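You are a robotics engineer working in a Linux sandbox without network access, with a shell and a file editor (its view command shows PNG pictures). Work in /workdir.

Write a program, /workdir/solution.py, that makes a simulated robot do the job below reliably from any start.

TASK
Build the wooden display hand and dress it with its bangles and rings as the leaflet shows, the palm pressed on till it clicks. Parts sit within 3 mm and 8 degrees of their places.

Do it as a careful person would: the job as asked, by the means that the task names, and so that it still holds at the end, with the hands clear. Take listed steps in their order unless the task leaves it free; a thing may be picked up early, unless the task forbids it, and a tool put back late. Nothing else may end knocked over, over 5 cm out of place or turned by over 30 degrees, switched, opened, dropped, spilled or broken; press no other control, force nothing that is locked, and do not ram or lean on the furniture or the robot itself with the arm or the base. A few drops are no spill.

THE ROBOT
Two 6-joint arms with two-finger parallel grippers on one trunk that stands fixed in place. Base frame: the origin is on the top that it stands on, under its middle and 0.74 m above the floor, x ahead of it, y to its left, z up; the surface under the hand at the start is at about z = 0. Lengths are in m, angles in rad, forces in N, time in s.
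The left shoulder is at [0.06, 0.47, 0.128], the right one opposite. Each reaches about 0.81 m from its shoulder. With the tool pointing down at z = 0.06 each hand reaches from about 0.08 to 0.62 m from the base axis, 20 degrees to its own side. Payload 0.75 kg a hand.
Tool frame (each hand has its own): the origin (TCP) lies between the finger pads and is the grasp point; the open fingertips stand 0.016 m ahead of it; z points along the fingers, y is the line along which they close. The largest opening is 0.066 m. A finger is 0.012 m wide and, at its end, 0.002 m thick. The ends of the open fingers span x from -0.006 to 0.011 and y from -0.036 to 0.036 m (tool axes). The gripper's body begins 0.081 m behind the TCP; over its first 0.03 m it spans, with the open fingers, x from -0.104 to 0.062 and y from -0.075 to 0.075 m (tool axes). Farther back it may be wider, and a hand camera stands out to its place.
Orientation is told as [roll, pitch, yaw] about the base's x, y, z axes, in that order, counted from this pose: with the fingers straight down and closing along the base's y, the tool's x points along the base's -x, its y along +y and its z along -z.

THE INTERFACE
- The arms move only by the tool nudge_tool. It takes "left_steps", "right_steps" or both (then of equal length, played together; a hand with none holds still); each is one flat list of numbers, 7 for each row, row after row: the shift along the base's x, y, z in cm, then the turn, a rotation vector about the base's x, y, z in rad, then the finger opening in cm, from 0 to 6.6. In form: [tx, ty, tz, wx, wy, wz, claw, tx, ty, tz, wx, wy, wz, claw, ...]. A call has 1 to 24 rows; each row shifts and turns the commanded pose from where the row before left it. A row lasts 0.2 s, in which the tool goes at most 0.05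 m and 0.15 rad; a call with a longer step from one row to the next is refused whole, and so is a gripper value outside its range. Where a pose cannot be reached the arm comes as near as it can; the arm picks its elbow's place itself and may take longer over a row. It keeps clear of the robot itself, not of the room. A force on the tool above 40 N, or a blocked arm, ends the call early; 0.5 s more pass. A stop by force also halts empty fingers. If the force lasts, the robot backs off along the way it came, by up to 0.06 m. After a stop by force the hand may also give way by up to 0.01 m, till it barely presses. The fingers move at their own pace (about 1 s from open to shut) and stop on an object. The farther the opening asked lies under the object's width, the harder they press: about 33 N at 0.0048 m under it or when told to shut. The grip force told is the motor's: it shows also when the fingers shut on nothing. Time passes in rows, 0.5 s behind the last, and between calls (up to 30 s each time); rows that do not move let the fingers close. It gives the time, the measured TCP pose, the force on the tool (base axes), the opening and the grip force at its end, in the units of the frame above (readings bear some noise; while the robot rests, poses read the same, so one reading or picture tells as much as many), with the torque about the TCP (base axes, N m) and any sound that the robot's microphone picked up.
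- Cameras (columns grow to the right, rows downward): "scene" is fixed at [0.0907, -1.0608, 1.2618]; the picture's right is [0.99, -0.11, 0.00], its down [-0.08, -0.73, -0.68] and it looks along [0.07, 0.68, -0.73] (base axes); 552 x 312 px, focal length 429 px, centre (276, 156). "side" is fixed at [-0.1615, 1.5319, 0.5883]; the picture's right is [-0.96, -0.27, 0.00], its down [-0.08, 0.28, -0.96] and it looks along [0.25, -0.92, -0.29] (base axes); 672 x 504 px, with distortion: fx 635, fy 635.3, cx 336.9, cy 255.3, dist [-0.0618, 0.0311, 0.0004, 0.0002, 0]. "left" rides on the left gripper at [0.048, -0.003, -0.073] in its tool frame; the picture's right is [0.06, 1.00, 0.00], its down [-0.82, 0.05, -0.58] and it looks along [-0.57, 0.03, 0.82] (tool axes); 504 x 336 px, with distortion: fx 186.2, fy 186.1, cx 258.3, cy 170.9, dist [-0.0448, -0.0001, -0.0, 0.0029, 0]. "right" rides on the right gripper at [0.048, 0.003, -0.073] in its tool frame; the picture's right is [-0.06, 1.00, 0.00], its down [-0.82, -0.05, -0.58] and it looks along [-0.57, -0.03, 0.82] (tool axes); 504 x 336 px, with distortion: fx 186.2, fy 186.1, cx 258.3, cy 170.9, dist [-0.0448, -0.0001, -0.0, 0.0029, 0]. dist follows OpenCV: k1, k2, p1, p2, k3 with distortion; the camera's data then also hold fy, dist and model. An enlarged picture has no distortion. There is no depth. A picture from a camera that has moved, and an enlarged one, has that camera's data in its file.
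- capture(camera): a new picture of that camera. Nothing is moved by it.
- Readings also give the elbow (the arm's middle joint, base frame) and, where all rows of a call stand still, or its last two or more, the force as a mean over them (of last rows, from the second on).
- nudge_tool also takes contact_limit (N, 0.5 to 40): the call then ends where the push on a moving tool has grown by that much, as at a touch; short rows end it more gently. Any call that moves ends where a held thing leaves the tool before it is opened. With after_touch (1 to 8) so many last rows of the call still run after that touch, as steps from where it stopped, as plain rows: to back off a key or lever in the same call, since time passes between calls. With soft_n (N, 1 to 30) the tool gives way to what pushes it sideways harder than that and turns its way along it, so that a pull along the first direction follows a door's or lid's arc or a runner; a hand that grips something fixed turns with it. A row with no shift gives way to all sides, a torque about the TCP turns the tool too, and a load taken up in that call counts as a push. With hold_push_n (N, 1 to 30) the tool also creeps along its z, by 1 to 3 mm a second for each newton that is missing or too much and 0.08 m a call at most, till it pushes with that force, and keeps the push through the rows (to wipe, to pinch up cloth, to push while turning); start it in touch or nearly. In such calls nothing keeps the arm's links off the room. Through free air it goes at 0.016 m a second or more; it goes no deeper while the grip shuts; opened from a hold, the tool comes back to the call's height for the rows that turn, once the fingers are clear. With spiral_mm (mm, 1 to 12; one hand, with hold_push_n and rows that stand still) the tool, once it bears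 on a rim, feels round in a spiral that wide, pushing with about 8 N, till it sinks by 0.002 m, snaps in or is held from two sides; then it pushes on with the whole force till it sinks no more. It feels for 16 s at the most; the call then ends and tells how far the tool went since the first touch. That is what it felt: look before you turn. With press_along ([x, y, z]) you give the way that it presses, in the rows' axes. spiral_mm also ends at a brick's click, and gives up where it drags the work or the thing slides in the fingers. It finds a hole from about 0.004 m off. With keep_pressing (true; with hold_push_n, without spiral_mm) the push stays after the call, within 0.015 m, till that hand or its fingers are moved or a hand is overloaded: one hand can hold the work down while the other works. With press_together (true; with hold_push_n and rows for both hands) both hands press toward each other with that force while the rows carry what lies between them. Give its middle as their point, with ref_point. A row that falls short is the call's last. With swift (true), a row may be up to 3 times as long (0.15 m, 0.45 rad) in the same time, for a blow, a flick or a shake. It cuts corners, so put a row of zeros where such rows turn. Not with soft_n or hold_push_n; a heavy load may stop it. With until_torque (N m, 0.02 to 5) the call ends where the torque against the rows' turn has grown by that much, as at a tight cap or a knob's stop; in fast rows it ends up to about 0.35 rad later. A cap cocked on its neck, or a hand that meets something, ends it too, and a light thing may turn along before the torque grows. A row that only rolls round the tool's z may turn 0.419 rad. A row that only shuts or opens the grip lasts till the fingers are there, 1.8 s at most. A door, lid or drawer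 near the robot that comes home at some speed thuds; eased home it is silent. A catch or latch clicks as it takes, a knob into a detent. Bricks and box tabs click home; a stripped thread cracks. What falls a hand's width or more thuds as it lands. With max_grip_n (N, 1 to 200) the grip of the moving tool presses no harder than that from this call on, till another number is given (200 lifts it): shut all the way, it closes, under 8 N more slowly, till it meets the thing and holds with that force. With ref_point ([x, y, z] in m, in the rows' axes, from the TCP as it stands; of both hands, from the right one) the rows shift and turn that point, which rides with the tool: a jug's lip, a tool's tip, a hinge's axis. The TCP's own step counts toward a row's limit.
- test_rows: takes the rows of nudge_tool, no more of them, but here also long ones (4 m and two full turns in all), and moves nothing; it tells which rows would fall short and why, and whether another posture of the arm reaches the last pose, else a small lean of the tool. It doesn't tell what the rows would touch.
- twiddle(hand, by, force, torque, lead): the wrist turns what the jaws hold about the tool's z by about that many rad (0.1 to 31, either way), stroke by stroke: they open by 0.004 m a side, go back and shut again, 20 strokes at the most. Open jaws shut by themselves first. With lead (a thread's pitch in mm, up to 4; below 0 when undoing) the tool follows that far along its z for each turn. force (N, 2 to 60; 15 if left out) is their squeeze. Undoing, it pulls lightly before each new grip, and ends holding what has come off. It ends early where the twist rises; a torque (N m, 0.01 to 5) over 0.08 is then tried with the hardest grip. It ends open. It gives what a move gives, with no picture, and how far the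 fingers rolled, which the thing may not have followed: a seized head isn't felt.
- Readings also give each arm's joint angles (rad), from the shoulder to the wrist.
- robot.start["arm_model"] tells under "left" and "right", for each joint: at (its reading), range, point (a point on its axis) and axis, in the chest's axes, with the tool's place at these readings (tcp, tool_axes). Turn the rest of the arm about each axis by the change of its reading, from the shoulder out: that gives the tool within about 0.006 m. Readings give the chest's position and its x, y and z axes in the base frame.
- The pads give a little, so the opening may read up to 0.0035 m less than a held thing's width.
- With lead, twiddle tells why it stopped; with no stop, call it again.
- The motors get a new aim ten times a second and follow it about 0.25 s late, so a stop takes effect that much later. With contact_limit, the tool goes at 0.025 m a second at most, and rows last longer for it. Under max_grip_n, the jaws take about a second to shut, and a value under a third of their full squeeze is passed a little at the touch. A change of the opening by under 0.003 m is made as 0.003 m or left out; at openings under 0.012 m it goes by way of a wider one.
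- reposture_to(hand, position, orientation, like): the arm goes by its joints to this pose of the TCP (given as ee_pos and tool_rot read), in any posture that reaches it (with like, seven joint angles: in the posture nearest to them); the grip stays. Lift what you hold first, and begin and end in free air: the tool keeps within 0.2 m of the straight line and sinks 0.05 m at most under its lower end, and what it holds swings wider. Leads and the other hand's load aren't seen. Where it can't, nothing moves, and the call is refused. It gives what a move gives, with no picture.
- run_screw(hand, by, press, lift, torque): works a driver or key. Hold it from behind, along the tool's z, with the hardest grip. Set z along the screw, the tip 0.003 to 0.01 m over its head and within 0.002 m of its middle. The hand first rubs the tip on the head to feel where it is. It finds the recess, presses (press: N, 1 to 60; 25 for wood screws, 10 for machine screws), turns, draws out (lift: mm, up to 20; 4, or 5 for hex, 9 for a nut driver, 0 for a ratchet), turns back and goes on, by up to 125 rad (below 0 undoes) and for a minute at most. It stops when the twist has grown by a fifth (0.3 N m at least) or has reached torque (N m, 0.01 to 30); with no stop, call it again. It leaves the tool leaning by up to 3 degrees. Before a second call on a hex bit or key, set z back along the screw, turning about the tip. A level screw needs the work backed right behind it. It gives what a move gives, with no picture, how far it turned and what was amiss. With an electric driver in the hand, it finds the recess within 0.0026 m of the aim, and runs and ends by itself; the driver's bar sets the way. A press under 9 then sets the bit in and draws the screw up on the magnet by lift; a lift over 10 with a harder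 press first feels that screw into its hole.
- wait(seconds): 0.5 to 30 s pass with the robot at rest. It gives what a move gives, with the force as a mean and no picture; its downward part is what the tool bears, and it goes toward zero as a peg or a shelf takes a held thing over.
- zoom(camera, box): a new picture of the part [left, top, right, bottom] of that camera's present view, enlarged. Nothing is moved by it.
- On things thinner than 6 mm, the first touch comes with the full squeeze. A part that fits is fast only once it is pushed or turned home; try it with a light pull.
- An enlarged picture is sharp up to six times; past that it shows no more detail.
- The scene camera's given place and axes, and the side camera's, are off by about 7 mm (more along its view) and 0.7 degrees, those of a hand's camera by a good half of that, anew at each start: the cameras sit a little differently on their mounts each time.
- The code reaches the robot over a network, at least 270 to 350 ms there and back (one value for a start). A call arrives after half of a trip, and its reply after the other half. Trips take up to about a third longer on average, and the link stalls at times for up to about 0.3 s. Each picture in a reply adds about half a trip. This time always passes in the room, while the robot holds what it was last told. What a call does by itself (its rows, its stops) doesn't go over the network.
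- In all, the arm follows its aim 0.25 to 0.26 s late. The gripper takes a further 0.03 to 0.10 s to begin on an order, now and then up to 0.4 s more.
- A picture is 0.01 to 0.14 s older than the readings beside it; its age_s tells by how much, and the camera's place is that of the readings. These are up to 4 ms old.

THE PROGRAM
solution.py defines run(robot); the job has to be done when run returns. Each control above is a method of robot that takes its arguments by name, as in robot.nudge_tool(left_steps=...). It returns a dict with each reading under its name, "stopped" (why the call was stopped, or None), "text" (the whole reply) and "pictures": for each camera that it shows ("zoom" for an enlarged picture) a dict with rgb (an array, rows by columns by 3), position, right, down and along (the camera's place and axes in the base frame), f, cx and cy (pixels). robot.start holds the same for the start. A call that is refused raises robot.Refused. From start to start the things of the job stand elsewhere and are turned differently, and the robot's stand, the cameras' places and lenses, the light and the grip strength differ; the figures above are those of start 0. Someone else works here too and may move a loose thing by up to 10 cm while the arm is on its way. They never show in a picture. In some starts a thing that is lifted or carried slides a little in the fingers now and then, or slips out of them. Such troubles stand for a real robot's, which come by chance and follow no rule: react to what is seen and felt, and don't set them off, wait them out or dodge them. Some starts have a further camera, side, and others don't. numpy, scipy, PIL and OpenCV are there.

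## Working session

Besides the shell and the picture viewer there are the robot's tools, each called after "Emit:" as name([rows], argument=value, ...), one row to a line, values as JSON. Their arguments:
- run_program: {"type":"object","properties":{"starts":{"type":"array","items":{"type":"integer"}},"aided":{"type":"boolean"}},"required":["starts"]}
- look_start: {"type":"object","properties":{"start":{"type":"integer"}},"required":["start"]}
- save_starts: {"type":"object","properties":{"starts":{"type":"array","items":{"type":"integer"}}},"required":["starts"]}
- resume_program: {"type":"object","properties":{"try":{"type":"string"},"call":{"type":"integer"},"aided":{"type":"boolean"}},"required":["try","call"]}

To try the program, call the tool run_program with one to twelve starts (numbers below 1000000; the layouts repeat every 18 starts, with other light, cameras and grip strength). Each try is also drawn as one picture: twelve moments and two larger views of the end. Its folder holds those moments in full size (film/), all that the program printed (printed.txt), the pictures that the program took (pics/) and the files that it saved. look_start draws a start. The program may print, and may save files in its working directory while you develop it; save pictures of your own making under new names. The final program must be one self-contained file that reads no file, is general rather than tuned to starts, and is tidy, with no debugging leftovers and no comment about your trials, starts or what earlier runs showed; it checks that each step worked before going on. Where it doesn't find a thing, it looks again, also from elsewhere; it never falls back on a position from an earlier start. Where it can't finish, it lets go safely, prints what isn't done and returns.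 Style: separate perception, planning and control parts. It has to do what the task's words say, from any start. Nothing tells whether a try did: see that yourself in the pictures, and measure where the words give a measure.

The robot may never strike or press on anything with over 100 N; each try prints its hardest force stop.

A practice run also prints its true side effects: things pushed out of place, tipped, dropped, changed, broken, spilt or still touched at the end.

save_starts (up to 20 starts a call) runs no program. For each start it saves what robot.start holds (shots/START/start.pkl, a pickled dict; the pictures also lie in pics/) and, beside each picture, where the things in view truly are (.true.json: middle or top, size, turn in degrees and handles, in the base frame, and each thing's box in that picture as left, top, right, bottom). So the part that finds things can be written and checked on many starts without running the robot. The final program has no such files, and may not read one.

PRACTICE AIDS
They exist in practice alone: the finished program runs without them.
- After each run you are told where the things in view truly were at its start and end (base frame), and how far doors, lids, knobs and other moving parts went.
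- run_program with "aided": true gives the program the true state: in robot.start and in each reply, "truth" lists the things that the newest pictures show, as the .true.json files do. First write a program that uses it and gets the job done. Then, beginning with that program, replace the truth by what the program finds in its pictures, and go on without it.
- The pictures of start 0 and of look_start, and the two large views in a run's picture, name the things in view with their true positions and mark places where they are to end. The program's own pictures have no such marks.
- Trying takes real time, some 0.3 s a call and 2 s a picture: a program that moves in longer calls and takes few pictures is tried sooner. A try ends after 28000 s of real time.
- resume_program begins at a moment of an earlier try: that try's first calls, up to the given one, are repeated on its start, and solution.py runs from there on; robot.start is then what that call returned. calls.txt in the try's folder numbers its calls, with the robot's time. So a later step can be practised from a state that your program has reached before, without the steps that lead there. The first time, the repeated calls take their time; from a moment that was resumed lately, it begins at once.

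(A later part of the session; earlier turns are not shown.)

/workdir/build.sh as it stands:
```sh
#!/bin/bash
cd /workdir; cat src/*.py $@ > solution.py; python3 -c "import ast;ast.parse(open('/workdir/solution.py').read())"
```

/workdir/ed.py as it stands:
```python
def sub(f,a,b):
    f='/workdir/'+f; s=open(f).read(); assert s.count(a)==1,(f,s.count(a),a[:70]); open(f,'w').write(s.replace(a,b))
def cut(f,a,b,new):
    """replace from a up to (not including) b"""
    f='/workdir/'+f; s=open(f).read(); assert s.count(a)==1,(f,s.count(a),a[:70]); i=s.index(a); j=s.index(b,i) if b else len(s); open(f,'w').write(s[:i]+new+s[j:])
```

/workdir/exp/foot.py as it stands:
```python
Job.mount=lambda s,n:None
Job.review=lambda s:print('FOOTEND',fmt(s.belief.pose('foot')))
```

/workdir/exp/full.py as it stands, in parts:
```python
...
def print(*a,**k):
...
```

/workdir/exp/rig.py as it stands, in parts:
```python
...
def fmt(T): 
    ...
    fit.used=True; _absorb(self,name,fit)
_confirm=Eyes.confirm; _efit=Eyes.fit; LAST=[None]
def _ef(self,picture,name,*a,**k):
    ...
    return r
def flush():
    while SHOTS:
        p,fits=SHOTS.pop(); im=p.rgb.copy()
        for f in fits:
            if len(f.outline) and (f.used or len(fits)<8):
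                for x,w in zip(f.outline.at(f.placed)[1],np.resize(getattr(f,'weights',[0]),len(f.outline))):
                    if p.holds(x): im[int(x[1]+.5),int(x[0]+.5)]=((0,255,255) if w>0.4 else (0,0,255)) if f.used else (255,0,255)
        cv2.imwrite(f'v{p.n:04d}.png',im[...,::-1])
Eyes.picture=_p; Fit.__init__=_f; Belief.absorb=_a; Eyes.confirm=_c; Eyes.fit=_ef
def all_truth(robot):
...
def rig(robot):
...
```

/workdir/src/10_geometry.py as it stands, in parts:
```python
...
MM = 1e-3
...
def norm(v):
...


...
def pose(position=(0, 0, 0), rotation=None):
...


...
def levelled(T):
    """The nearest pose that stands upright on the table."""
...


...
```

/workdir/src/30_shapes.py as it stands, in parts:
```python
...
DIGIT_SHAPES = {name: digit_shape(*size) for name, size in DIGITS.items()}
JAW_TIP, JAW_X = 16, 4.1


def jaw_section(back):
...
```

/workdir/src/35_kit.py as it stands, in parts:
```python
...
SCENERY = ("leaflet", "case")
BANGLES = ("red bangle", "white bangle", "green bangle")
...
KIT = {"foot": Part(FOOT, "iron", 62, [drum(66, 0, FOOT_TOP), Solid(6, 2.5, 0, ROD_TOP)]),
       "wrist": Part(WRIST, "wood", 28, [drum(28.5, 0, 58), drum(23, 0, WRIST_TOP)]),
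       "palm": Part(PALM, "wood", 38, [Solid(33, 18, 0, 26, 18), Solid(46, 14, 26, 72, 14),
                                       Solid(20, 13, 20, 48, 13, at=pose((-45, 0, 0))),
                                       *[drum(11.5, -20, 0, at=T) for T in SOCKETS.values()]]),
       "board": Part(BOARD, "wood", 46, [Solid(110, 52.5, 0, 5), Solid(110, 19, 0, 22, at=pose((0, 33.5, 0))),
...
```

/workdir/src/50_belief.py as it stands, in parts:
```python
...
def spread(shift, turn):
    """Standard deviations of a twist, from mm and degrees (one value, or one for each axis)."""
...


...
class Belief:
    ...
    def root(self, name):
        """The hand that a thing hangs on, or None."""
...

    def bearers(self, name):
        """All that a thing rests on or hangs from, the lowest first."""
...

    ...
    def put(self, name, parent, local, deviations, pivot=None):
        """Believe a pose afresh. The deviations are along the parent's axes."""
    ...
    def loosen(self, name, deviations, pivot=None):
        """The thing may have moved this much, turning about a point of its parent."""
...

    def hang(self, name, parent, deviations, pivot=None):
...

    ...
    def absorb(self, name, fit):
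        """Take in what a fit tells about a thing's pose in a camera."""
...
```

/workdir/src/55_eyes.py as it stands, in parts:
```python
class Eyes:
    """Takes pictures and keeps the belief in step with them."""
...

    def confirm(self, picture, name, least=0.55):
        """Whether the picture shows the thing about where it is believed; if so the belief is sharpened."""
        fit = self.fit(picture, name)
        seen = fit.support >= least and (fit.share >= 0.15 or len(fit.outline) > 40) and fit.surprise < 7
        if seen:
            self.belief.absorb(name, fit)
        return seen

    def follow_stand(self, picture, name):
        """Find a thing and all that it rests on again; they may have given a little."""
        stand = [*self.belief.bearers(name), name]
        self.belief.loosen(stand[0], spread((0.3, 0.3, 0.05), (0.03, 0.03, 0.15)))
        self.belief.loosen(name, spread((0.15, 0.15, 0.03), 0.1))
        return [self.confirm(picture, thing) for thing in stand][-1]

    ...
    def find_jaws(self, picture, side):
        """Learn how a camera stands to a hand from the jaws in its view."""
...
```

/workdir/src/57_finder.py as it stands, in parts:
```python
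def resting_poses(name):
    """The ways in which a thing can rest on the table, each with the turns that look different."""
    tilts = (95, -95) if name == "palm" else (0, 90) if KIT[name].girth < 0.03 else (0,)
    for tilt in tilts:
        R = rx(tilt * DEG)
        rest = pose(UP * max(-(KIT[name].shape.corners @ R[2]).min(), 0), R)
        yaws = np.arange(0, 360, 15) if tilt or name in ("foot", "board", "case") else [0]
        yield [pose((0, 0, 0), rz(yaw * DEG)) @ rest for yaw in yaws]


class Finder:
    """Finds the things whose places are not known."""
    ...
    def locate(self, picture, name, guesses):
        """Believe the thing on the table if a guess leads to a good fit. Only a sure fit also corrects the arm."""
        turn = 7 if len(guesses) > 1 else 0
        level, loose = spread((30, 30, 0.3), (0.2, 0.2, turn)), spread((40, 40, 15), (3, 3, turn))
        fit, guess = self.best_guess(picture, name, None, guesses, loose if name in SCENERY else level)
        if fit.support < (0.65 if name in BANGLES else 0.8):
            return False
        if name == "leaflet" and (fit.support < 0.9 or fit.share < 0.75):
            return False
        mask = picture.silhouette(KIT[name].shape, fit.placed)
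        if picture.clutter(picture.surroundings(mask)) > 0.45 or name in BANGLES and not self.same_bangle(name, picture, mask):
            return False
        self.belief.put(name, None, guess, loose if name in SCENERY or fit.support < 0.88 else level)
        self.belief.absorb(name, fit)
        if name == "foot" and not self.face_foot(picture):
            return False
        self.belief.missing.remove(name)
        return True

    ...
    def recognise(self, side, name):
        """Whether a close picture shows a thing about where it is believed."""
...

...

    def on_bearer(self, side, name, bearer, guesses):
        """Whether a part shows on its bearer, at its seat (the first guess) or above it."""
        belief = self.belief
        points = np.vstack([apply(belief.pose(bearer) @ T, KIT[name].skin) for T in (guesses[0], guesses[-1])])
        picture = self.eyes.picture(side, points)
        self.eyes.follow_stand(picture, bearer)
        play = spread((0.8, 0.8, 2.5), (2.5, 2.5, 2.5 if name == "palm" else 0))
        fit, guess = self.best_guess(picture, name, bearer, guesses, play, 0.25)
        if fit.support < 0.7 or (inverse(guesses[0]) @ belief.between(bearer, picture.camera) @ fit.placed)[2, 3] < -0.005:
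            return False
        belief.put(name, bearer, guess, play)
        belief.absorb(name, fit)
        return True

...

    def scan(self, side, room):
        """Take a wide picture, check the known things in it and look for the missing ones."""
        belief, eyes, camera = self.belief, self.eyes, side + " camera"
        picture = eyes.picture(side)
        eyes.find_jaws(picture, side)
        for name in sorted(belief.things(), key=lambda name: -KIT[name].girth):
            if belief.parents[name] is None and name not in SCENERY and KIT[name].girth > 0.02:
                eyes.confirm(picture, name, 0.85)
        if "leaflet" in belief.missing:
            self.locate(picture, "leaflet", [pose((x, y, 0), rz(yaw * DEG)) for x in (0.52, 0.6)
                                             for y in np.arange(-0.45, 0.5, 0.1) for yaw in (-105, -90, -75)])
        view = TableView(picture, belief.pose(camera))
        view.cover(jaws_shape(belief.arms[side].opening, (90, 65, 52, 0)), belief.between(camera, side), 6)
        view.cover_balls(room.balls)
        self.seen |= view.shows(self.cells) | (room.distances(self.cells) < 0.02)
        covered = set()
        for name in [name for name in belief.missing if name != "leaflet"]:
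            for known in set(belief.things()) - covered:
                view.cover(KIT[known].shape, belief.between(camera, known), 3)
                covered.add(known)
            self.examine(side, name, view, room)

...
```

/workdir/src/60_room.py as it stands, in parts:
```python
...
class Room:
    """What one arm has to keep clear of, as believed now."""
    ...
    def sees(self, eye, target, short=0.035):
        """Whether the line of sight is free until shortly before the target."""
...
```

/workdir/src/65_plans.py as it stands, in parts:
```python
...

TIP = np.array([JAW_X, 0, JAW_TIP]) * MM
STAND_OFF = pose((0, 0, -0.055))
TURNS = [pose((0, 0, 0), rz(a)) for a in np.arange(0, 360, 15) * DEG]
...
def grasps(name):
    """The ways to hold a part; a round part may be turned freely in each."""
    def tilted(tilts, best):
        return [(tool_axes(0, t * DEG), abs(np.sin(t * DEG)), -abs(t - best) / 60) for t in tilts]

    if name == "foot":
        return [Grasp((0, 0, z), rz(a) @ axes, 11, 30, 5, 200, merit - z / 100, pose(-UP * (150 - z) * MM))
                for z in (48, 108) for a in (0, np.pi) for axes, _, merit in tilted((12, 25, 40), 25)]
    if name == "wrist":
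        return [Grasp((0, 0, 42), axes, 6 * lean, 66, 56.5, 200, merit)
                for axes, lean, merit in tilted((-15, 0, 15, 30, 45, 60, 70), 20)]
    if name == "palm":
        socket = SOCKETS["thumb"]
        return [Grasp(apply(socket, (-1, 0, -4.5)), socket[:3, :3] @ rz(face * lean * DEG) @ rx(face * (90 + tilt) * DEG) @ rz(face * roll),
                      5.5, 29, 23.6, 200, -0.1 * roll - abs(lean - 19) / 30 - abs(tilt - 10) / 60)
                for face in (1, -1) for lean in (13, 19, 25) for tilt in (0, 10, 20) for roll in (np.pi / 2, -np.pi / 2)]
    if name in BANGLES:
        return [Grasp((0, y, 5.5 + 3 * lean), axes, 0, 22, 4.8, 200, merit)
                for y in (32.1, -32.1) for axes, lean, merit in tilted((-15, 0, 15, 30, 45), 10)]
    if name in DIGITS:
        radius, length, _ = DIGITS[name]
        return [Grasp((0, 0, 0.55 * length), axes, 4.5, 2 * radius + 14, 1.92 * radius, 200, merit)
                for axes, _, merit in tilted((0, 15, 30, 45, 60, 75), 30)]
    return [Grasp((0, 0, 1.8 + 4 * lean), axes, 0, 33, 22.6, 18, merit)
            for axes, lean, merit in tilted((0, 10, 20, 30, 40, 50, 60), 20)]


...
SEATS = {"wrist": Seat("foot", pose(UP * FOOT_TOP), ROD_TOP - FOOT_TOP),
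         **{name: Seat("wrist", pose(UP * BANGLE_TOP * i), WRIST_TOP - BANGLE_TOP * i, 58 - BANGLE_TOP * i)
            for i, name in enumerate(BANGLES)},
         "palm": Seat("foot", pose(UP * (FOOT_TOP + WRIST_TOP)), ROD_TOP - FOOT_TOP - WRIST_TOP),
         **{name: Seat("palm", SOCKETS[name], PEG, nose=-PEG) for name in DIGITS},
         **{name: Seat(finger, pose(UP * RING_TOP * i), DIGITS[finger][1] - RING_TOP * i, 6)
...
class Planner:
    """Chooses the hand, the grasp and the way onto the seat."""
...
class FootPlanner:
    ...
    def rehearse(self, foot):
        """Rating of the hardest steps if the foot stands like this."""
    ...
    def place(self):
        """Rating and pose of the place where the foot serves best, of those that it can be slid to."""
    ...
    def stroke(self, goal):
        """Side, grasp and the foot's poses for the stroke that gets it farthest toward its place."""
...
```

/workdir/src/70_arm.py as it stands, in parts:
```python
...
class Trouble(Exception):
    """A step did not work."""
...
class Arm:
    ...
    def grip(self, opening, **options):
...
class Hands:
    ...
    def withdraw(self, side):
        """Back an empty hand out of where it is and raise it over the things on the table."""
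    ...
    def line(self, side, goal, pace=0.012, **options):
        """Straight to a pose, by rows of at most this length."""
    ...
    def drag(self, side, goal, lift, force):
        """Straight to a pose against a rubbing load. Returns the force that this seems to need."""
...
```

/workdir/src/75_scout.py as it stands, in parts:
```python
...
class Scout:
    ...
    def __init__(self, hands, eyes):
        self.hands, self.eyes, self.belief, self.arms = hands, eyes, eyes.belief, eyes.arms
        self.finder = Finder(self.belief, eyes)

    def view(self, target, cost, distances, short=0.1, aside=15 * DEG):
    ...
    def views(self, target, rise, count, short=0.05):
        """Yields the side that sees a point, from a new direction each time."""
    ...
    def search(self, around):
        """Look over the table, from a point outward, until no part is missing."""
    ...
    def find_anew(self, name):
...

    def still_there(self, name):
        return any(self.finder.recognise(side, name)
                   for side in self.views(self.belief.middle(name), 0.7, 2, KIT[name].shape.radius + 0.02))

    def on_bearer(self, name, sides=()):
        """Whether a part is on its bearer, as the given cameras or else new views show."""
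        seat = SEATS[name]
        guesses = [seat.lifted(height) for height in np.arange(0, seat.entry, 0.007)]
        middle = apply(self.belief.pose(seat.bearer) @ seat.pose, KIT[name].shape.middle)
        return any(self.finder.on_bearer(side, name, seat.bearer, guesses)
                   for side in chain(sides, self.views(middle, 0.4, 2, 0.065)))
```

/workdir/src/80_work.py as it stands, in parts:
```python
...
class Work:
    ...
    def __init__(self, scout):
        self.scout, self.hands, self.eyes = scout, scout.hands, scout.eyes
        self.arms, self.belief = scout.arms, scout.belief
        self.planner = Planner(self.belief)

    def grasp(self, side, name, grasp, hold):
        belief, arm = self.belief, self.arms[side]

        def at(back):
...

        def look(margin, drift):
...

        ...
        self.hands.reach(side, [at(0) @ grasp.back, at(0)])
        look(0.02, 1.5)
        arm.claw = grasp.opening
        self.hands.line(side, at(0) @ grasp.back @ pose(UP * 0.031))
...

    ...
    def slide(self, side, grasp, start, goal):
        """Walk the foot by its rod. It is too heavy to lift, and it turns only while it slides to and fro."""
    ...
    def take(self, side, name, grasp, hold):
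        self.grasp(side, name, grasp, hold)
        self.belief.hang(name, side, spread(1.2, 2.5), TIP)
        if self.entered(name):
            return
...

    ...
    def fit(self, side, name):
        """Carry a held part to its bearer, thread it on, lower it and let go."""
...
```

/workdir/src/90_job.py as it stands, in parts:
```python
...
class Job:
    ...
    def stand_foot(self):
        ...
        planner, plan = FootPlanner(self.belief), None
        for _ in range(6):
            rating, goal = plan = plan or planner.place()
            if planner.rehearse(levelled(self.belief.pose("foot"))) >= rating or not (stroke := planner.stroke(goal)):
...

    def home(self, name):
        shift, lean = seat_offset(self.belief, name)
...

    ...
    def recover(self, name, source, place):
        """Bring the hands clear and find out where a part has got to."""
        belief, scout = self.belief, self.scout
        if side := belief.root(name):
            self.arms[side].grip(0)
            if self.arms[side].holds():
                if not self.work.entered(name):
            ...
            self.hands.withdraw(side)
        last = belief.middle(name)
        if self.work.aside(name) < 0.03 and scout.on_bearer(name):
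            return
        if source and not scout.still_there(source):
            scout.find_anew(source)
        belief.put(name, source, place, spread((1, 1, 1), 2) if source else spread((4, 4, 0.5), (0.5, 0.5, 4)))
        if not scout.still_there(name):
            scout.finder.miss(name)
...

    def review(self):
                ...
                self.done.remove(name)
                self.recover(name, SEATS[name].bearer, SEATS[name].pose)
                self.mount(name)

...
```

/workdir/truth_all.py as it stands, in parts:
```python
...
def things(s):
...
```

```bash
cd /workdir && python3 - <<'E'
import glob,re,numpy as np
from truth_all import things
R=[]
for f in glob.glob('runs/01[89]_*/*.txt')+glob.glob('runs/02*_*/log.txt'):
    s=int(re.search(r'start(\d+)',f).group(1)); t=[t for t in things(s%18) if t['name']=='leaflet']
    if not t: continue
    for l in open(f):
        m=re.search(r'\[(\d+)\] GUESS leaflet x60 sup (\S+) sh (\S+) sur (\S+).* at \[([^\]]*)\]',l)
        if m and float(m[2])>=0.85:
            p=np.array(m[5].split(),float); R.append((float(m[2]),float(m[3]),round(np.linalg.norm(p[:2]-np.array(t[0]['centre'][:2])*1e3)),f.split('/')[1],m[1]))
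print(len(R),sum(r[0]>=.95 for r in R)); print([r for r in R if r[2]>35])
E
```

```text
44 40
[(0.98, 0.67, 39, '018_start13', '5'), (0.94, 0.68, 39, '019_start13', '5'), (0.94, 0.57, 87, '018_start9', '5'), (0.89, 0.68, 108, '021_start1', '51')]
```

```bash
cd /workdir && python3 - <<'E'
from ed import *
sub('src/57_finder.py','''        if fit.support < (0.65 if name in BANGLES else 0.8):
            return False
        if name == "leaflet" and (fit.support < 0.9 or fit.share < 0.75):
            return False
''','''        if fit.support < LEAST_SUPPORT.get(name, 0.8):
            return False
''')
sub('src/57_finder.py','''def resting_poses(name):''','''LEAST_SUPPORT = {"leaflet": 0.96, "case": 0.86, **dict.fromkeys(BANGLES, 0.65)}


def resting_poses(name):''')
E
./build.sh exp/rig.py exp/full.py exp/foot.py
```

```text
(no output)
```

Emit:
run_program(starts=[1,4,11], aided=true)

```text
start 1: the program ran to its end; ended at 162 s after 86 calls; force stops 0; side effects: none; picture: runs/023_start1/film.png
truly, at the start (base frame, m): display foot middle [0.351, 0.036, 0.06], turned 15.0 degrees; wooden wrist middle [0.184, -0.035, 0.038], turned -27.0 degrees; resin bangle middle [0.181, -0.344, 0.008], turned 95.0 degrees; resin bangle middle [0.182, -0.195, 0.008], turned -2.0 degrees; resin bangle middle [0.566, -0.181, 0.008], turned -139.0 degrees; wooden thumb middle [0.396, 0.196, 0.032], turned 31.0 degrees; medium wooden finger middle [0.275, 0.348, 0.049], turned -73.0 degrees; long wooden finger middle [0.3, 0.266, 0.056], turned -73.0 degrees; medium wooden finger middle [0.325, 0.183, 0.049], turned -73.0 degrees; short wooden finger middle [0.288, 0.307, 0.041], turned -73.0 degrees; band ring middle [0.244, 0.249, 0.023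], turned -73.0 degrees; band ring middle [0.264, 0.182, 0.023], turned -73.0 degrees; band ring middle [0.223, 0.316, 0.023], turned -73.0 degrees; wooden palm middle [0.381, -0.104, 0.015], turned -14.0 degrees; necklace case middle [0.66, -0.44, 0.053], turned -87.0 degrees; leaflet middle [0.584, 0.372, 0.133], turned -97.0 degrees
truly, at the end (base frame, m): display foot middle [0.288, 0.045, 0.06], turned 104.0 degrees; wooden wrist middle [0.184, -0.035, 0.038], turned -27.0 degrees; resin bangle middle [0.181, -0.344, 0.008], turned 95.0 degrees; resin bangle middle [0.182, -0.195, 0.008], turned -2.0 degrees; resin bangle middle [0.566, -0.181, 0.008], turned -139.0 degrees; wooden thumb middle [0.396, 0.196, 0.032], turned 31.0 degrees; medium wooden finger middle [0.275, 0.348, 0.049], turned -73.0 degrees; long wooden finger middle [0.3, 0.266, 0.056], turned -73.0 degrees; medium wooden finger middle [0.325, 0.183, 0.049], turned -73.0 degrees; band ring middle [0.244, 0.249, 0.023], turned -73.0 degrees; band ring middle [0.264, 0.182, 0.023], turned -73.0 degrees; wooden palm middle [0.381, -0.104, 0.015], turned -14.0 degrees; peg board middle [0.268, 0.256, 0.012], turned -73.0 degrees; leaflet middle [0.584, 0.372, 0.133], turned -97.0 degrees; necklace case middle [0.66, -0.44, 0.053], turned -87.0 degrees
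[41] Moving the foot: the jaws did not close on the foot.
[86] Not done: wrist, red bangle, white bangle, green bangle, palm, thumb, index, middle, third, little, gold ring, silver ring, blue ring.

start 4: the program ran to its end; ended at 159 s after 86 calls; force stops 0; side effects: none; picture: runs/023_start4/film.png
truly, at the start (base frame, m): display foot middle [0.284, 0.135, 0.06], turned 26.0 degrees; wooden wrist middle [0.054, -0.096, 0.038], turned -174.0 degrees; resin bangle middle [0.239, -0.295, 0.008], turned 58.0 degrees; resin bangle middle [0.375, -0.046, 0.008], turned 154.0 degrees; resin bangle middle [0.5, -0.198, 0.008], turned 145.0 degrees; wooden thumb middle [0.345, 0.472, 0.032], turned 150.0 degrees; medium wooden finger middle [0.278, 0.473, 0.049], turned -87.0 degrees; long wooden finger middle [0.283, 0.387, 0.056], turned -87.0 degrees; medium wooden finger middle [0.288, 0.301, 0.049], turned -87.0 degrees; short wooden finger middle [0.281, 0.43, 0.041], turned -87.0 degrees; band ring middle [0.224, 0.384, 0.023], turned -87.0 degrees; band ring middle [0.228, 0.314, 0.023], turned -87.0 degrees; band ring middle [0.22, 0.454, 0.023], turned -87.0 degrees; wooden palm middle [0.076, -0.208, 0.015], turned -11.0 degrees; peg board middle [0.249, 0.385, 0.012], turned -87.0 degrees; leaflet middle [0.632, 0.41, 0.133], turned -91.0 degrees
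truly, at the end (base frame, m): display foot middle [0.266, 0.097, 0.06], turned 161.0 degrees; wooden wrist middle [0.054, -0.096, 0.038], turned -174.0 degrees; resin bangle middle [0.239, -0.295, 0.008], turned 58.0 degrees; resin bangle middle [0.375, -0.046, 0.008], turned 154.0 degrees; resin bangle middle [0.5, -0.198, 0.008], turned 145.0 degrees; wooden thumb middle [0.345, 0.472, 0.032], turned 150.0 degrees; medium wooden finger middle [0.278, 0.473, 0.049], turned -87.0 degrees; long wooden finger middle [0.283, 0.387, 0.056], turned -87.0 degrees; medium wooden finger middle [0.288, 0.301, 0.049], turned -87.0 degrees; short wooden finger middle [0.281, 0.43, 0.041], turned -87.0 degrees; band ring middle [0.224, 0.384, 0.023], turned -87.0 degrees; band ring middle [0.228, 0.314, 0.023], turned -87.0 degrees; band ring middle [0.22, 0.454, 0.023], turned -87.0 degrees; wooden palm middle [0.076, -0.208, 0.015], turned -11.0 degrees; peg board middle [0.249, 0.385, 0.012], turned -87.0 degrees; leaflet middle [0.632, 0.41, 0.133], turned -91.0 degrees
[86] Not done: wrist, red bangle, white bangle, green bangle, palm, thumb, index, middle, third, little, gold ring, silver ring, blue ring.

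start 11: the program ran to its end; ended at 156 s after 85 calls; force stops 0; side effects: none; picture: runs/023_start11/film.png
truly, at the start (base frame, m): display foot middle [0.404, -0.096, 0.06], turned -102.0 degrees; wooden wrist middle [0.136, -0.321, 0.038], turned -14.0 degrees; resin bangle middle [0.218, -0.495, 0.008], turned -50.0 degrees; resin bangle middle [0.376, -0.364, 0.008], turned 121.0 degrees; resin bangle middle [0.342, -0.506, 0.008], turned 85.0 degrees; wooden thumb middle [0.207, -0.041, 0.032], turned 71.0 degrees; medium wooden finger middle [0.213, 0.24, 0.049], turned -61.0 degrees; long wooden finger middle [0.255, 0.165, 0.056], turned -61.0 degrees; medium wooden finger middle [0.297, 0.09, 0.049], turned -61.0 degrees; short wooden finger middle [0.234, 0.202, 0.041], turned -61.0 degrees; band ring middle [0.204, 0.136, 0.023], turned -61.0 degrees; band ring middle [0.238, 0.075, 0.023], turned -61.0 degrees; band ring middle [0.169, 0.197, 0.023], turned -61.0 degrees; wooden palm middle [0.211, -0.191, 0.015], turned 40.0 degrees; peg board middle [0.226, 0.149, 0.012], turned -61.0 degrees; leaflet middle [0.594, 0.243, 0.133], turned -107.0 degrees
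truly, at the end (base frame, m): display foot middle [0.355, -0.077, 0.06], turned 157.0 degrees; wooden wrist middle [0.136, -0.321, 0.038], turned -14.0 degrees; resin bangle middle [0.218, -0.495, 0.008], turned -50.0 degrees; resin bangle middle [0.376, -0.364, 0.008], turned 121.0 degrees; resin bangle middle [0.342, -0.506, 0.008], turned 85.0 degrees; wooden thumb middle [0.207, -0.041, 0.032], turned 71.0 degrees; medium wooden finger middle [0.213, 0.24, 0.049], turned -61.0 degrees; long wooden finger middle [0.255, 0.165, 0.056], turned -61.0 degrees; medium wooden finger middle [0.297, 0.09, 0.049], turned -61.0 degrees; short wooden finger middle [0.234, 0.202, 0.041], turned -61.0 degrees; band ring middle [0.204, 0.136, 0.023], turned -61.0 degrees; band ring middle [0.238, 0.075, 0.023], turned -61.0 degrees; band ring middle [0.169, 0.197, 0.023], turned -61.0 degrees; wooden palm middle [0.211, -0.191, 0.015], turned 40.0 degrees; peg board middle [0.226, 0.149, 0.012], turned -61.0 degrees; leaflet middle [0.594, 0.243, 0.133], turned -107.0 degrees
[85] Not done: wrist, red bangle, white bangle, green bangle, palm, thumb, index, middle, third, little, gold ring, silver ring, blue ring.
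```

```bash
cd /workdir; cat > slides.sh <<'E'
for d in runs/$1_*; do echo "--- $d"; grep -E "SURVEYED|SLID|FOOTEND|drag.line" $d/log.txt | sed -E 's/SURVEYED ([0-9]+).*/SURVEYED \1/; s/.*drag.line.* op ([0-9.]+).*/\1/' | tr '\n' ' ' | sed 's/SLIDE/\nSLIDE/g; s/FOOTEND/\nFOOTEND/'; echo; done
E
bash slides.sh 023
```

```text
--- runs/023_start1
SURVEYED 26 
SLIDE right [344.  31.] 1 -> [344.  31.] 76 tilt 25 z 54 
SLIDE right [343.  30.] 13 -> [280.  40.] 103 tilt 25 z 54 5.0 5.0 5.0 5.0 5.0 5.2 5.0 5.2 5.0 SLID [281.  41.] 102 
FOOTEND [280.4  40.    0. ] [ -0.   -0.1 101.9] 
--- runs/023_start11
SURVEYED 45 
SLIDE right [405. -96.] -102 -> [360. -80.] 153 tilt 25 z 54 5.3 5.3 5.7 5.5 5.0 5.5 5.3 5.5 5.3 5.5 5.0 SLID [362. -80.] 153 
FOOTEND [358.  -78.7   0. ] [ -0.    0.  155.8] 
--- runs/023_start4
SURVEYED 38 
SLIDE left [285. 138.] 26 -> [280.  80.] 176 tilt 12 z 54 5.3 5.0 5.0 5.0 5.0 5.0 5.0 5.0 5.0 5.0 5.6 5.3 4.0 0.0 SLID [287.  95.] 177 
FOOTEND [289.   91.4  -0. ] [  0.8  -0.1 165.8] 
```

```bash
cd /workdir; awk '/SLID /{n=1} n' runs/023_start4/log.txt | cut -c1-140 | head -8; grep -n "foot" runs/023_start1/log.txt | head -12 | cut -c1-140
```

```text
SLID [287.  95.] 177
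  [82] 148s l withdraw.go.travel rows 5 F [-0.3 -0.1 -5.6] lead [  0 -37 -13   3  -2  -2] op 30.0/0
  [83] 151s l reach.go.travel rows 6 F [ 1.6 -9.   2.4] lead [ -1 -30   0  10  -7  -3] op 66.0/0
    [84] l foot: ok sup 0.77 sh 1.00 sur 4.9 d [ 8.1  0.9 -7.6] -> [288.3  92.3  -0.1] [  0.5   0.  170.1]
    [84] l foot: ok sup 0.76 sh 1.00 sur 2.2 d [0.2 0.  0.1] -> [289.   91.4  -0. ] [  0.8  -0.1 165.8]
FOOTEND [289.   91.4  -0. ] [  0.8  -0.1 165.8]
  [85] 156s l park.go.travel rows 13 F [ 0.1 -0.5 -4.8] lead [  3 -15 -14  -4  -1  -1] op 66.0/0
  [86] 159s r park.go.travel rows 10 F [8.1 1.9 4.5] lead [ -7 -21   1   0   5  -7] op 66.0/0
6:    [6] GUESS foot x24 sup 0.89 sh 0.56 sur 2.9 score 189 at [375.2  24.2  17.2] [-1.6 -2.6 14.4] 0.6s
7:    [6] l foot: ok sup 0.84 sh 0.62 sur 2.4 d [ 1.1 -2.3 -2.1] -> [341.9  30.4   0. ] [-0.  -0.  -4.3]
9:    [8] r foot: ok sup 1.00 sh 0.18 sur 2.7 d [13.1 23.1 21.9] -> [342.9  30.7  -0. ] [ 0.  -0.  -1.4]
18:    [16] l foot: ok sup 0.94 sh 1.00 sur 2.4 d [-10.4   8.4   1.8] -> [343.1  31.1   0. ] [ 0.1 -0.1 -0.1]
26:    [20] l foot: ok sup 1.00 sh 0.43 sur 0.9 d [-0.9  3.6 -1.2] -> [343.3  30.7   0.1] [ 0.  -0.2  0.2]
34:    [23] l foot: ok sup 0.94 sh 0.88 sur 1.7 d [0.8 0.3 0. ] -> [343.7  30.4   0.2] [ 0.1 -0.2  0.8]
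39:    [25] l foot: ok sup 0.98 sh 1.00 sur 0.8 d [-0.1  0.9 -0.7] -> [343.6  30.7   0. ] [ 0.2 -0.2  1.2]
45:SURVEYED 26 ['leaflet [559. 366.] -98', 'foot [343.  31.] 1', 'board [264. 253.] -74', 'palm [ 372. -111.] -14', 'red bangle [ 168. -348.
48:    [28] r foot: ok sup 0.74 sh 1.00 sur 3.4 d [11.1 -8.6  8.7] -> [344.7  29.4   0.1] [ 0.2 -0.2  2.4]
50:    [30] r foot: ok sup 0.84 sh 0.93 sur 0.7 d [0.1 0.8 0.4] -> [344.7  29.4   0.1] [ 0.2 -0.2  2.3]
62:Moving the foot: the jaws did not close on the foot.
63:  [42] 71s r stand_foot.withdraw.line rows 8 F [-1.4 -2.1 -6.5] lead [  2 -45 -20  -5   9  -1] op 29.8/0
```

```bash
cd /workdir && python3 - <<'E'
from ed import *
cut('src/55_eyes.py','    def confirm(','    def follow_stand(','''    def track(self, picture, name):
        """Fit a thing where it is believed, or else where it shows clearly better if it has been moved or has slid."""
        belief, fit = self.belief, self.fit(picture, name)
        if fit.share < 0.3 or fit.support > 0.93 and fit.surprise < 4:
            return fit
        cov, parent = belief.cov.copy(), belief.parents[name]
        if parent in self.arms:
            belief.loosen(name, spread(3, 5), TIP)
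        else:
            belief.loosen(name, spread(1.5, 2) if parent else spread((12, 12, 0.3), (0.2, 0.2, 8)))
        moved = self.fit(picture, name)
        if moved.support > 0.85 and (moved.score > 1.1 * fit.score or fit.surprise > 4):
            return moved
        belief.cov = cov
        return fit

    def accept(self, name, fit, least):
        seen = fit.support >= least and (fit.share >= 0.15 or len(fit.outline) > 40) and fit.surprise < 7
        if seen:
            self.belief.absorb(name, fit)
        return seen

    def confirm(self, picture, name, least=0.55):
        """Whether the picture shows the thing about where it is believed; if so the belief is sharpened."""
        return self.accept(name, self.track(picture, name), least)

''')
sub('src/65_plans.py','TIP = np.array([JAW_X, 0, JAW_TIP]) * MM\n','')
sub('src/30_shapes.py','JAW_TIP, JAW_X = 16, 4.1\n','JAW_TIP, JAW_X = 16, 4.1\nTIP = np.array([JAW_X, 0, JAW_TIP]) * MM\n')
cut('src/57_finder.py','    def scan(','        if "leaflet" in belief.missing','''    def check(self, picture, room):
        """Follow the known things on the table in a wide picture. Returns those that plainly are not there."""
        belief, gone = self.belief, []
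        eye = belief.pose(picture.camera)[:3, 3]
        for name in sorted(belief.things(), key=lambda name: -KIT[name].girth):
            if belief.parents[name] is None and name not in SCENERY and KIT[name].girth > 0.02:
                fit, middle = self.eyes.track(picture, name), belief.middle(name)
                self.eyes.accept(name, fit, 0.85)
                plain = fit.share > 0.7 and norm(eye - middle) < 0.4 and room.sees(eye, middle, KIT[name].shape.radius)
                if plain and fit.support < 0.35:
                    gone.append(name)
        return gone

    def scan(self, side, room):
        """Take a wide picture, check the known things in it and look for the missing ones."""
        belief, eyes, camera = self.belief, self.eyes, side + " camera"
        picture = eyes.picture(side)
        eyes.find_jaws(picture, side)
        self.check(picture, room)
''')
cut('src/75_scout.py','    def still_there(','    def on_bearer(','''    def still_there(self, name):
        return any(self.finder.recognise(side, name)
                   for side in self.views(self.belief.middle(name), 0.7, 2, KIT[name].shape.radius + 0.02))

    def make_sure_of(self, name):
        if not self.still_there(name):
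            self.find_anew(name)

    def glance(self, side):
        """Before a hand goes down among the things, see that none of them has been moved."""
        gone = self.finder.check(self.eyes.picture(side), Room(self.belief, side))
        self.doubted = [name for name in gone if not self.finder.recognise(side, name)]
        if self.doubted:
            raise Trouble(f"the {self.doubted[0]} is not where it was")

    def settle_doubts(self):
        while self.doubted:
            self.make_sure_of(self.doubted.pop())

''')
sub('src/75_scout.py','''        self.finder = Finder(self.belief, eyes)
''','''        self.finder, self.doubted = Finder(self.belief, eyes), []
''')
sub('src/80_work.py','''        look(0.02, 1.5)
''','''        self.scout.glance(side)
        look(0.02, 1.5)
''')
cut('src/90_job.py','''        for _ in range(6):
            rating''','    def home(','''        self.scout.make_sure_of("foot")
        for _ in range(6):
            rating, goal = plan = plan or planner.place()
            if planner.rehearse(levelled(self.belief.pose("foot"))) >= rating or not (stroke := planner.stroke(goal)):
                return
            try:
                self.work.slide(*stroke)
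            except self.troubles as trouble:
                print(f"Moving the foot: {trouble}.")
                plan = None
            self.hands.withdraw(stroke[0])
            self.scout.settle_doubts()
            self.scout.make_sure_of("foot")

''')
sub('src/90_job.py','''        last = belief.middle(name)
''','''        scout.settle_doubts()
        last = belief.middle(name)
''')
sub('src/90_job.py','''        if source and not scout.still_there(source):
            scout.find_anew(source)
''','''        if source:
            scout.make_sure_of([*belief.bearers(source), source][0])
''')
sub('src/65_plans.py','''200, merit - z / 100''','''200, 2 * merit - z / 100''')
cut('exp/rig.py','_confirm=Eyes.confirm','def flush','''_confirm=Eyes.accept
def _c(self,name,f,least):
    r=_confirm(self,name,f,least); picture=f.picture
    if f.share>0.05: print(f"    [{picture.n}] {picture.camera[0]} {name}: {'ok' if r else 'NO'} sup {f.support:.2f} sh {f.share:.2f} sur {f.surprise:.1f} d {(f.twist[:3]/MM).round(1)} -> {fmt(self.belief.locals[name])}")
    return r
_track=Eyes.track
def _t(self,picture,name):
    c=self.belief.cov.copy(); f=_track(self,picture,name)
    if not np.allclose(c,self.belief.cov,atol=1e-12): print(f'    [{picture.n}] MOVED {name}')
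    return f
''')
sub('exp/rig.py','Eyes.confirm=_c; Eyes.fit=_ef','Eyes.accept=_c; Eyes.track=_t')
E
sed -n '/def mount/,/def review/p' src/90_job.py | grep -n "source" 
```

```text
2:        source = self.belief.parents[name], self.belief.locals[name]
7:                    self.recover(name, *source)
43:    def recover(self, name, source, place):
61:        if source:
62:            scout.make_sure_of([*belief.bearers(source), source][0])
63:        belief.put(name, source, place, spread((1, 1, 1), 2) if source else spread((4, 4, 0.5), (0.5, 0.5, 4)))
```

```bash
cd /workdir && python3 - <<'E'
from ed import *
sub('src/90_job.py','''        source = self.belief.parents[name], self.belief.locals[name]
''','')
sub('src/90_job.py','self.recover(name, *source)','self.recover(name)')
sub('src/90_job.py','self.recover(name, SEATS[name].bearer, SEATS[name].pose)','self.recover(name)')
sub('src/90_job.py','def recover(self, name, source, place):','def recover(self, name):')
cut('src/90_job.py','''        if source:
''','''        if not scout.still_there(name):''','''        if dropped:
            belief.put(name, *self.work.origins[name], spread(1, 1))
        for stand in belief.bearers(name)[:1]:
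            scout.make_sure_of(stand)
''')
sub('src/90_job.py','''        if side := belief.root(name):
            self.arms[side].grip(0)
''','''        dropped = side = belief.root(name)
        if side:
            self.arms[side].grip(0)
''')
sub('src/80_work.py','''        self.planner = Planner(self.belief)
''','''        self.planner, self.origins = Planner(self.belief), {}
''')
sub('src/80_work.py','''        self.belief.hang(name, side, spread(1.2, 2.5), TIP)
''','''        self.origins[name] = self.belief.parents[name], self.belief.locals[name]
        self.belief.hang(name, side, spread(1.2, 2.5), TIP)
''')
E
./build.sh exp/rig.py exp/full.py
```

```text
(no output)
```

Emit:
run_program(starts=[117,1,121,123])

```text
start 117: the program ran to its end; ended at 1137 s after 757 calls; force stops 0; side effects: none; picture: runs/024_start117/film.png
truly, at the start (base frame, m): display foot middle [0.442, -0.006, 0.06], turned 18.0 degrees; wooden wrist middle [0.122, -0.28, 0.038], turned -91.0 degrees; resin bangle middle [0.248, -0.396, 0.008], turned 40.0 degrees; resin bangle middle [0.282, -0.238, 0.008], turned 174.0 degrees; resin bangle middle [0.476, -0.311, 0.008], turned 141.0 degrees; wooden thumb middle [0.385, 0.131, 0.032], turned 44.0 degrees; medium wooden finger middle [0.284, 0.339, 0.049], turned -92.0 degrees; long wooden finger middle [0.281, 0.253, 0.056], turned -92.0 degrees; medium wooden finger middle [0.278, 0.167, 0.049], turned -92.0 degrees; short wooden finger middle [0.282, 0.296, 0.041], turned -92.0 degrees; band ring middle [0.222, 0.255, 0.023], turned -92.0 degrees; band ring middle [0.22, 0.185, 0.023], turned -92.0 degrees; band ring middle [0.224, 0.325, 0.023], turned -92.0 degrees; wooden palm middle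 [0.256, -0.032, 0.015], turned 45.0 degrees; leaflet middle [0.537, 0.369, 0.133], turned -89.0 degrees; peg board middle [0.247, 0.254, 0.012], turned -92.0 degrees
truly, at the end (base frame, m): display foot middle [0.443, -0.005, 0.06], turned 92.0 degrees; wooden wrist middle [0.444, -0.005, 0.058], turned 130.0 degrees; resin bangle middle [0.444, -0.005, 0.028], turned 159.0 degrees; resin bangle middle [0.444, -0.004, 0.043], turned -43.0 degrees; resin bangle middle [0.443, -0.005, 0.058], turned -177.0 degrees; wooden thumb middle [0.445, -0.078, 0.172], turned -49.0 degrees; medium wooden finger middle [0.443, -0.04, 0.211], turned 10.0 degrees; long wooden finger middle [0.443, -0.017, 0.221], turned 152.0 degrees; medium wooden finger middle [0.443, 0.006, 0.211], turned -13.0 degrees; short wooden finger middle [0.442, 0.03, 0.2], turned -78.0 degrees; band ring middle [0.443, -0.04, 0.189], turned -98.0 degrees; band ring middle [0.444, 0.006, 0.189], turned -18.0 degrees; band ring middle [0.443, 0.006, 0.198], turned -60.0 degrees; wooden palm middle [0.443, -0.019, 0.141], turned 91.0 degrees; leaflet middle [0.537, 0.369, 0.133], turned -89.0 degrees; peg board middle [0.246, 0.252, 0.012], turned -92.0 degrees
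[154] Fitting the white bangle: the white bangle is not where it was.
[162] Fitting the white bangle: the white bangle is not where it was.
[757] The display hand is built and dressed.

start 1: the program ran to its end; ended at 655 s after 440 calls; force stops 0; side effects: none; picture: runs/024_start1/film.png
truly, at the start (base frame, m): display foot middle [0.351, 0.036, 0.06], turned 15.0 degrees; wooden wrist middle [0.184, -0.035, 0.038], turned -27.0 degrees; resin bangle middle [0.181, -0.344, 0.008], turned 95.0 degrees; resin bangle middle [0.182, -0.195, 0.008], turned -2.0 degrees; resin bangle middle [0.566, -0.181, 0.008], turned -139.0 degrees; wooden thumb middle [0.396, 0.196, 0.032], turned 31.0 degrees; medium wooden finger middle [0.275, 0.348, 0.049], turned -73.0 degrees; long wooden finger middle [0.3, 0.266, 0.056], turned -73.0 degrees; medium wooden finger middle [0.325, 0.183, 0.049], turned -73.0 degrees; short wooden finger middle [0.288, 0.307, 0.041], turned -73.0 degrees; band ring middle [0.244, 0.249, 0.023], turned -73.0 degrees; band ring middle [0.264, 0.182, 0.023], turned -73.0 degrees; band ring middle [0.223, 0.316, 0.023], turned -73.0 degrees; wooden palm middle [0.381, -0.104, 0.015], turned -14.0 degrees; necklace case middle [0.66, -0.44, 0.053], turned -87.0 degrees; leaflet middle [0.584, 0.372, 0.133], turned -97.0 degrees
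truly, at the end (base frame, m): display foot middle [0.366, 0.037, 0.06], turned 69.0 degrees; wooden wrist middle [0.366, 0.037, 0.058], turned -2.0 degrees; resin bangle middle [0.366, 0.038, 0.028], turned -153.0 degrees; resin bangle middle [0.366, 0.036, 0.043], turned -54.0 degrees; resin bangle middle [0.366, 0.037, 0.058], turned -115.0 degrees; wooden thumb middle [0.396, 0.196, 0.032], turned 31.0 degrees; medium wooden finger middle [0.275, 0.348, 0.049], turned -73.0 degrees; long wooden finger middle [0.3, 0.266, 0.056], turned -73.0 degrees; medium wooden finger middle [0.325, 0.183, 0.049], turned -73.0 degrees; wooden palm middle [0.361, 0.024, 0.141], turned 70.0 degrees; peg board middle [0.268, 0.256, 0.012], turned -73.0 degrees; leaflet middle [0.584, 0.372, 0.133], turned -97.0 degrees; necklace case middle [0.66, -0.44, 0.053], turned -87.0 degrees
[438] Stopping: the palm could not be fitted.
[440] Not done: palm, thumb, index, middle, third, little, gold ring, silver ring, blue ring.

start 121: the program ran to its end; ended at 1030 s after 679 calls; force stops 0; side effects: none; picture: runs/024_start121/film.png
truly, at the start (base frame, m): display foot middle [0.219, -0.151, 0.06], turned 1.0 degrees; wooden wrist middle [0.404, -0.333, 0.038], turned 21.0 degrees; resin bangle middle [0.286, -0.348, 0.008], turned 167.0 degrees; resin bangle middle [0.426, -0.04, 0.008], turned 63.0 degrees; resin bangle middle [0.413, -0.438, 0.008], turned 59.0 degrees; wooden thumb middle [0.256, 0.3, 0.009], turned 168.0 degrees; medium wooden finger middle [0.24, 0.243, 0.049], turned -102.0 degrees; long wooden finger middle [0.222, 0.159, 0.056], turned -102.0 degrees; medium wooden finger middle [0.205, 0.074, 0.049], turned -102.0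 degrees; short wooden finger middle [0.231, 0.201, 0.041], turned -102.0 degrees; band ring middle [0.165, 0.17, 0.023], turned -102.0 degrees; band ring middle [0.151, 0.102, 0.023], turned -102.0 degrees; band ring middle [0.179, 0.239, 0.023], turned -102.0 degrees; wooden palm middle [0.437, -0.21, 0.015], turned -169.0 degrees; leaflet middle [0.566, 0.247, 0.133], turned -80.0 degrees; peg board middle [0.19, 0.165, 0.012], turned -102.0 degrees
truly, at the end (base frame, m): display foot middle [0.276, -0.099, 0.06], turned 104.0 degrees; wooden wrist middle [0.276, -0.099, 0.058], turned 65.0 degrees; resin bangle middle [0.277, -0.099, 0.028], turned -88.0 degrees; resin bangle middle [0.275, -0.099, 0.043], turned 90.0 degrees; resin bangle middle [0.276, -0.099, 0.058], turned 168.0 degrees; wooden thumb middle [0.293, -0.17, 0.172], turned 42.0 degrees; medium wooden finger middle [0.284, -0.132, 0.211], turned -7.0 degrees; long wooden finger middle [0.279, -0.11, 0.221], turned 162.0 degrees; medium wooden finger middle [0.274, -0.088, 0.211], turned 3.0 degrees; short wooden finger middle [0.268, -0.065, 0.2], turned -166.0 degrees; band ring middle [0.284, -0.132, 0.189], turned -109.0 degrees; band ring middle [0.274, -0.088, 0.189], turned 1.0 degrees; band ring middle [0.274, -0.088, 0.198], turned -27.0 degrees; wooden palm middle [0.279, -0.112, 0.141], turned 103.0 degrees; peg board middle [0.191, 0.164, 0.012], turned -102.0 degrees; leaflet middle [0.566, 0.247, 0.133], turned -80.0 degrees
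[679] The display hand is built and dressed.

start 123: the program ran to its end; ended at 1015 s after 653 calls; force stops 0; side effects: none; picture: runs/024_start123/film.png
truly, at the start (base frame, m): display foot middle [0.156, 0.036, 0.06], turned 7.0 degrees; wooden wrist middle [0.285, 0.17, 0.038], turned -175.0 degrees; resin bangle middle [0.174, -0.244, 0.008], turned 64.0 degrees; resin bangle middle [0.359, 0.009, 0.008], turned -169.0 degrees; resin bangle middle [0.433, -0.194, 0.008], turned -103.0 degrees; wooden thumb middle [0.311, 0.406, 0.032], turned 49.0 degrees; medium wooden finger middle [0.198, 0.351, 0.049], turned -87.0 degrees; long wooden finger middle [0.203, 0.265, 0.056], turned -87.0 degrees; medium wooden finger middle [0.207, 0.18, 0.049], turned -87.0 degrees; short wooden finger middle [0.2, 0.308, 0.041], turned -87.0 degrees; band ring middle [0.144, 0.262, 0.023], turned -87.0 degrees; band ring middle [0.147, 0.192, 0.023], turned -87.0 degrees; band ring middle [0.14, 0.332, 0.023], turned -87.0 degrees; wooden palm middle [0.298, -0.152, 0.015], turned 92.0 degrees; necklace case middle [0.56, -0.44, 0.053], turned -87.0 degrees; leaflet middle [0.508, 0.328, 0.133], turned -97.0 degrees
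truly, at the end (base frame, m): display foot middle [0.168, 0.035, 0.06], turned 164.0 degrees; wooden wrist middle [0.168, 0.035, 0.058], turned 160.0 degrees; resin bangle middle [0.169, 0.035, 0.028], turned 156.0 degrees; resin bangle middle [0.168, 0.034, 0.043], turned -143.0 degrees; resin bangle middle [0.168, 0.037, 0.058], turned 2.0 degrees; wooden thumb middle [0.239, 0.016, 0.172], turned 78.0 degrees; medium wooden finger middle [0.201, 0.026, 0.211], turned -13.0 degrees; long wooden finger middle [0.179, 0.032, 0.221], turned -44.0 degrees; medium wooden finger middle [0.157, 0.038, 0.211], turned -43.0 degrees; short wooden finger middle [0.135, 0.044, 0.2], turned -132.0 degrees; band ring middle [0.202, 0.027, 0.189], turned 104.0 degrees; band ring middle [0.157, 0.038, 0.19], turned -74.0 degrees; band ring middle [0.157, 0.039, 0.199], turned 61.0 degrees; wooden palm middle [0.181, 0.031, 0.141], turned 164.0 degrees; leaflet middle [0.508, 0.328, 0.133], turned -97.0 degrees; peg board middle [0.169, 0.264, 0.012], turned -87.0 degrees
[209] Fitting the green bangle: the green bangle is not where it was.
[653] The display hand is built and dressed.
```

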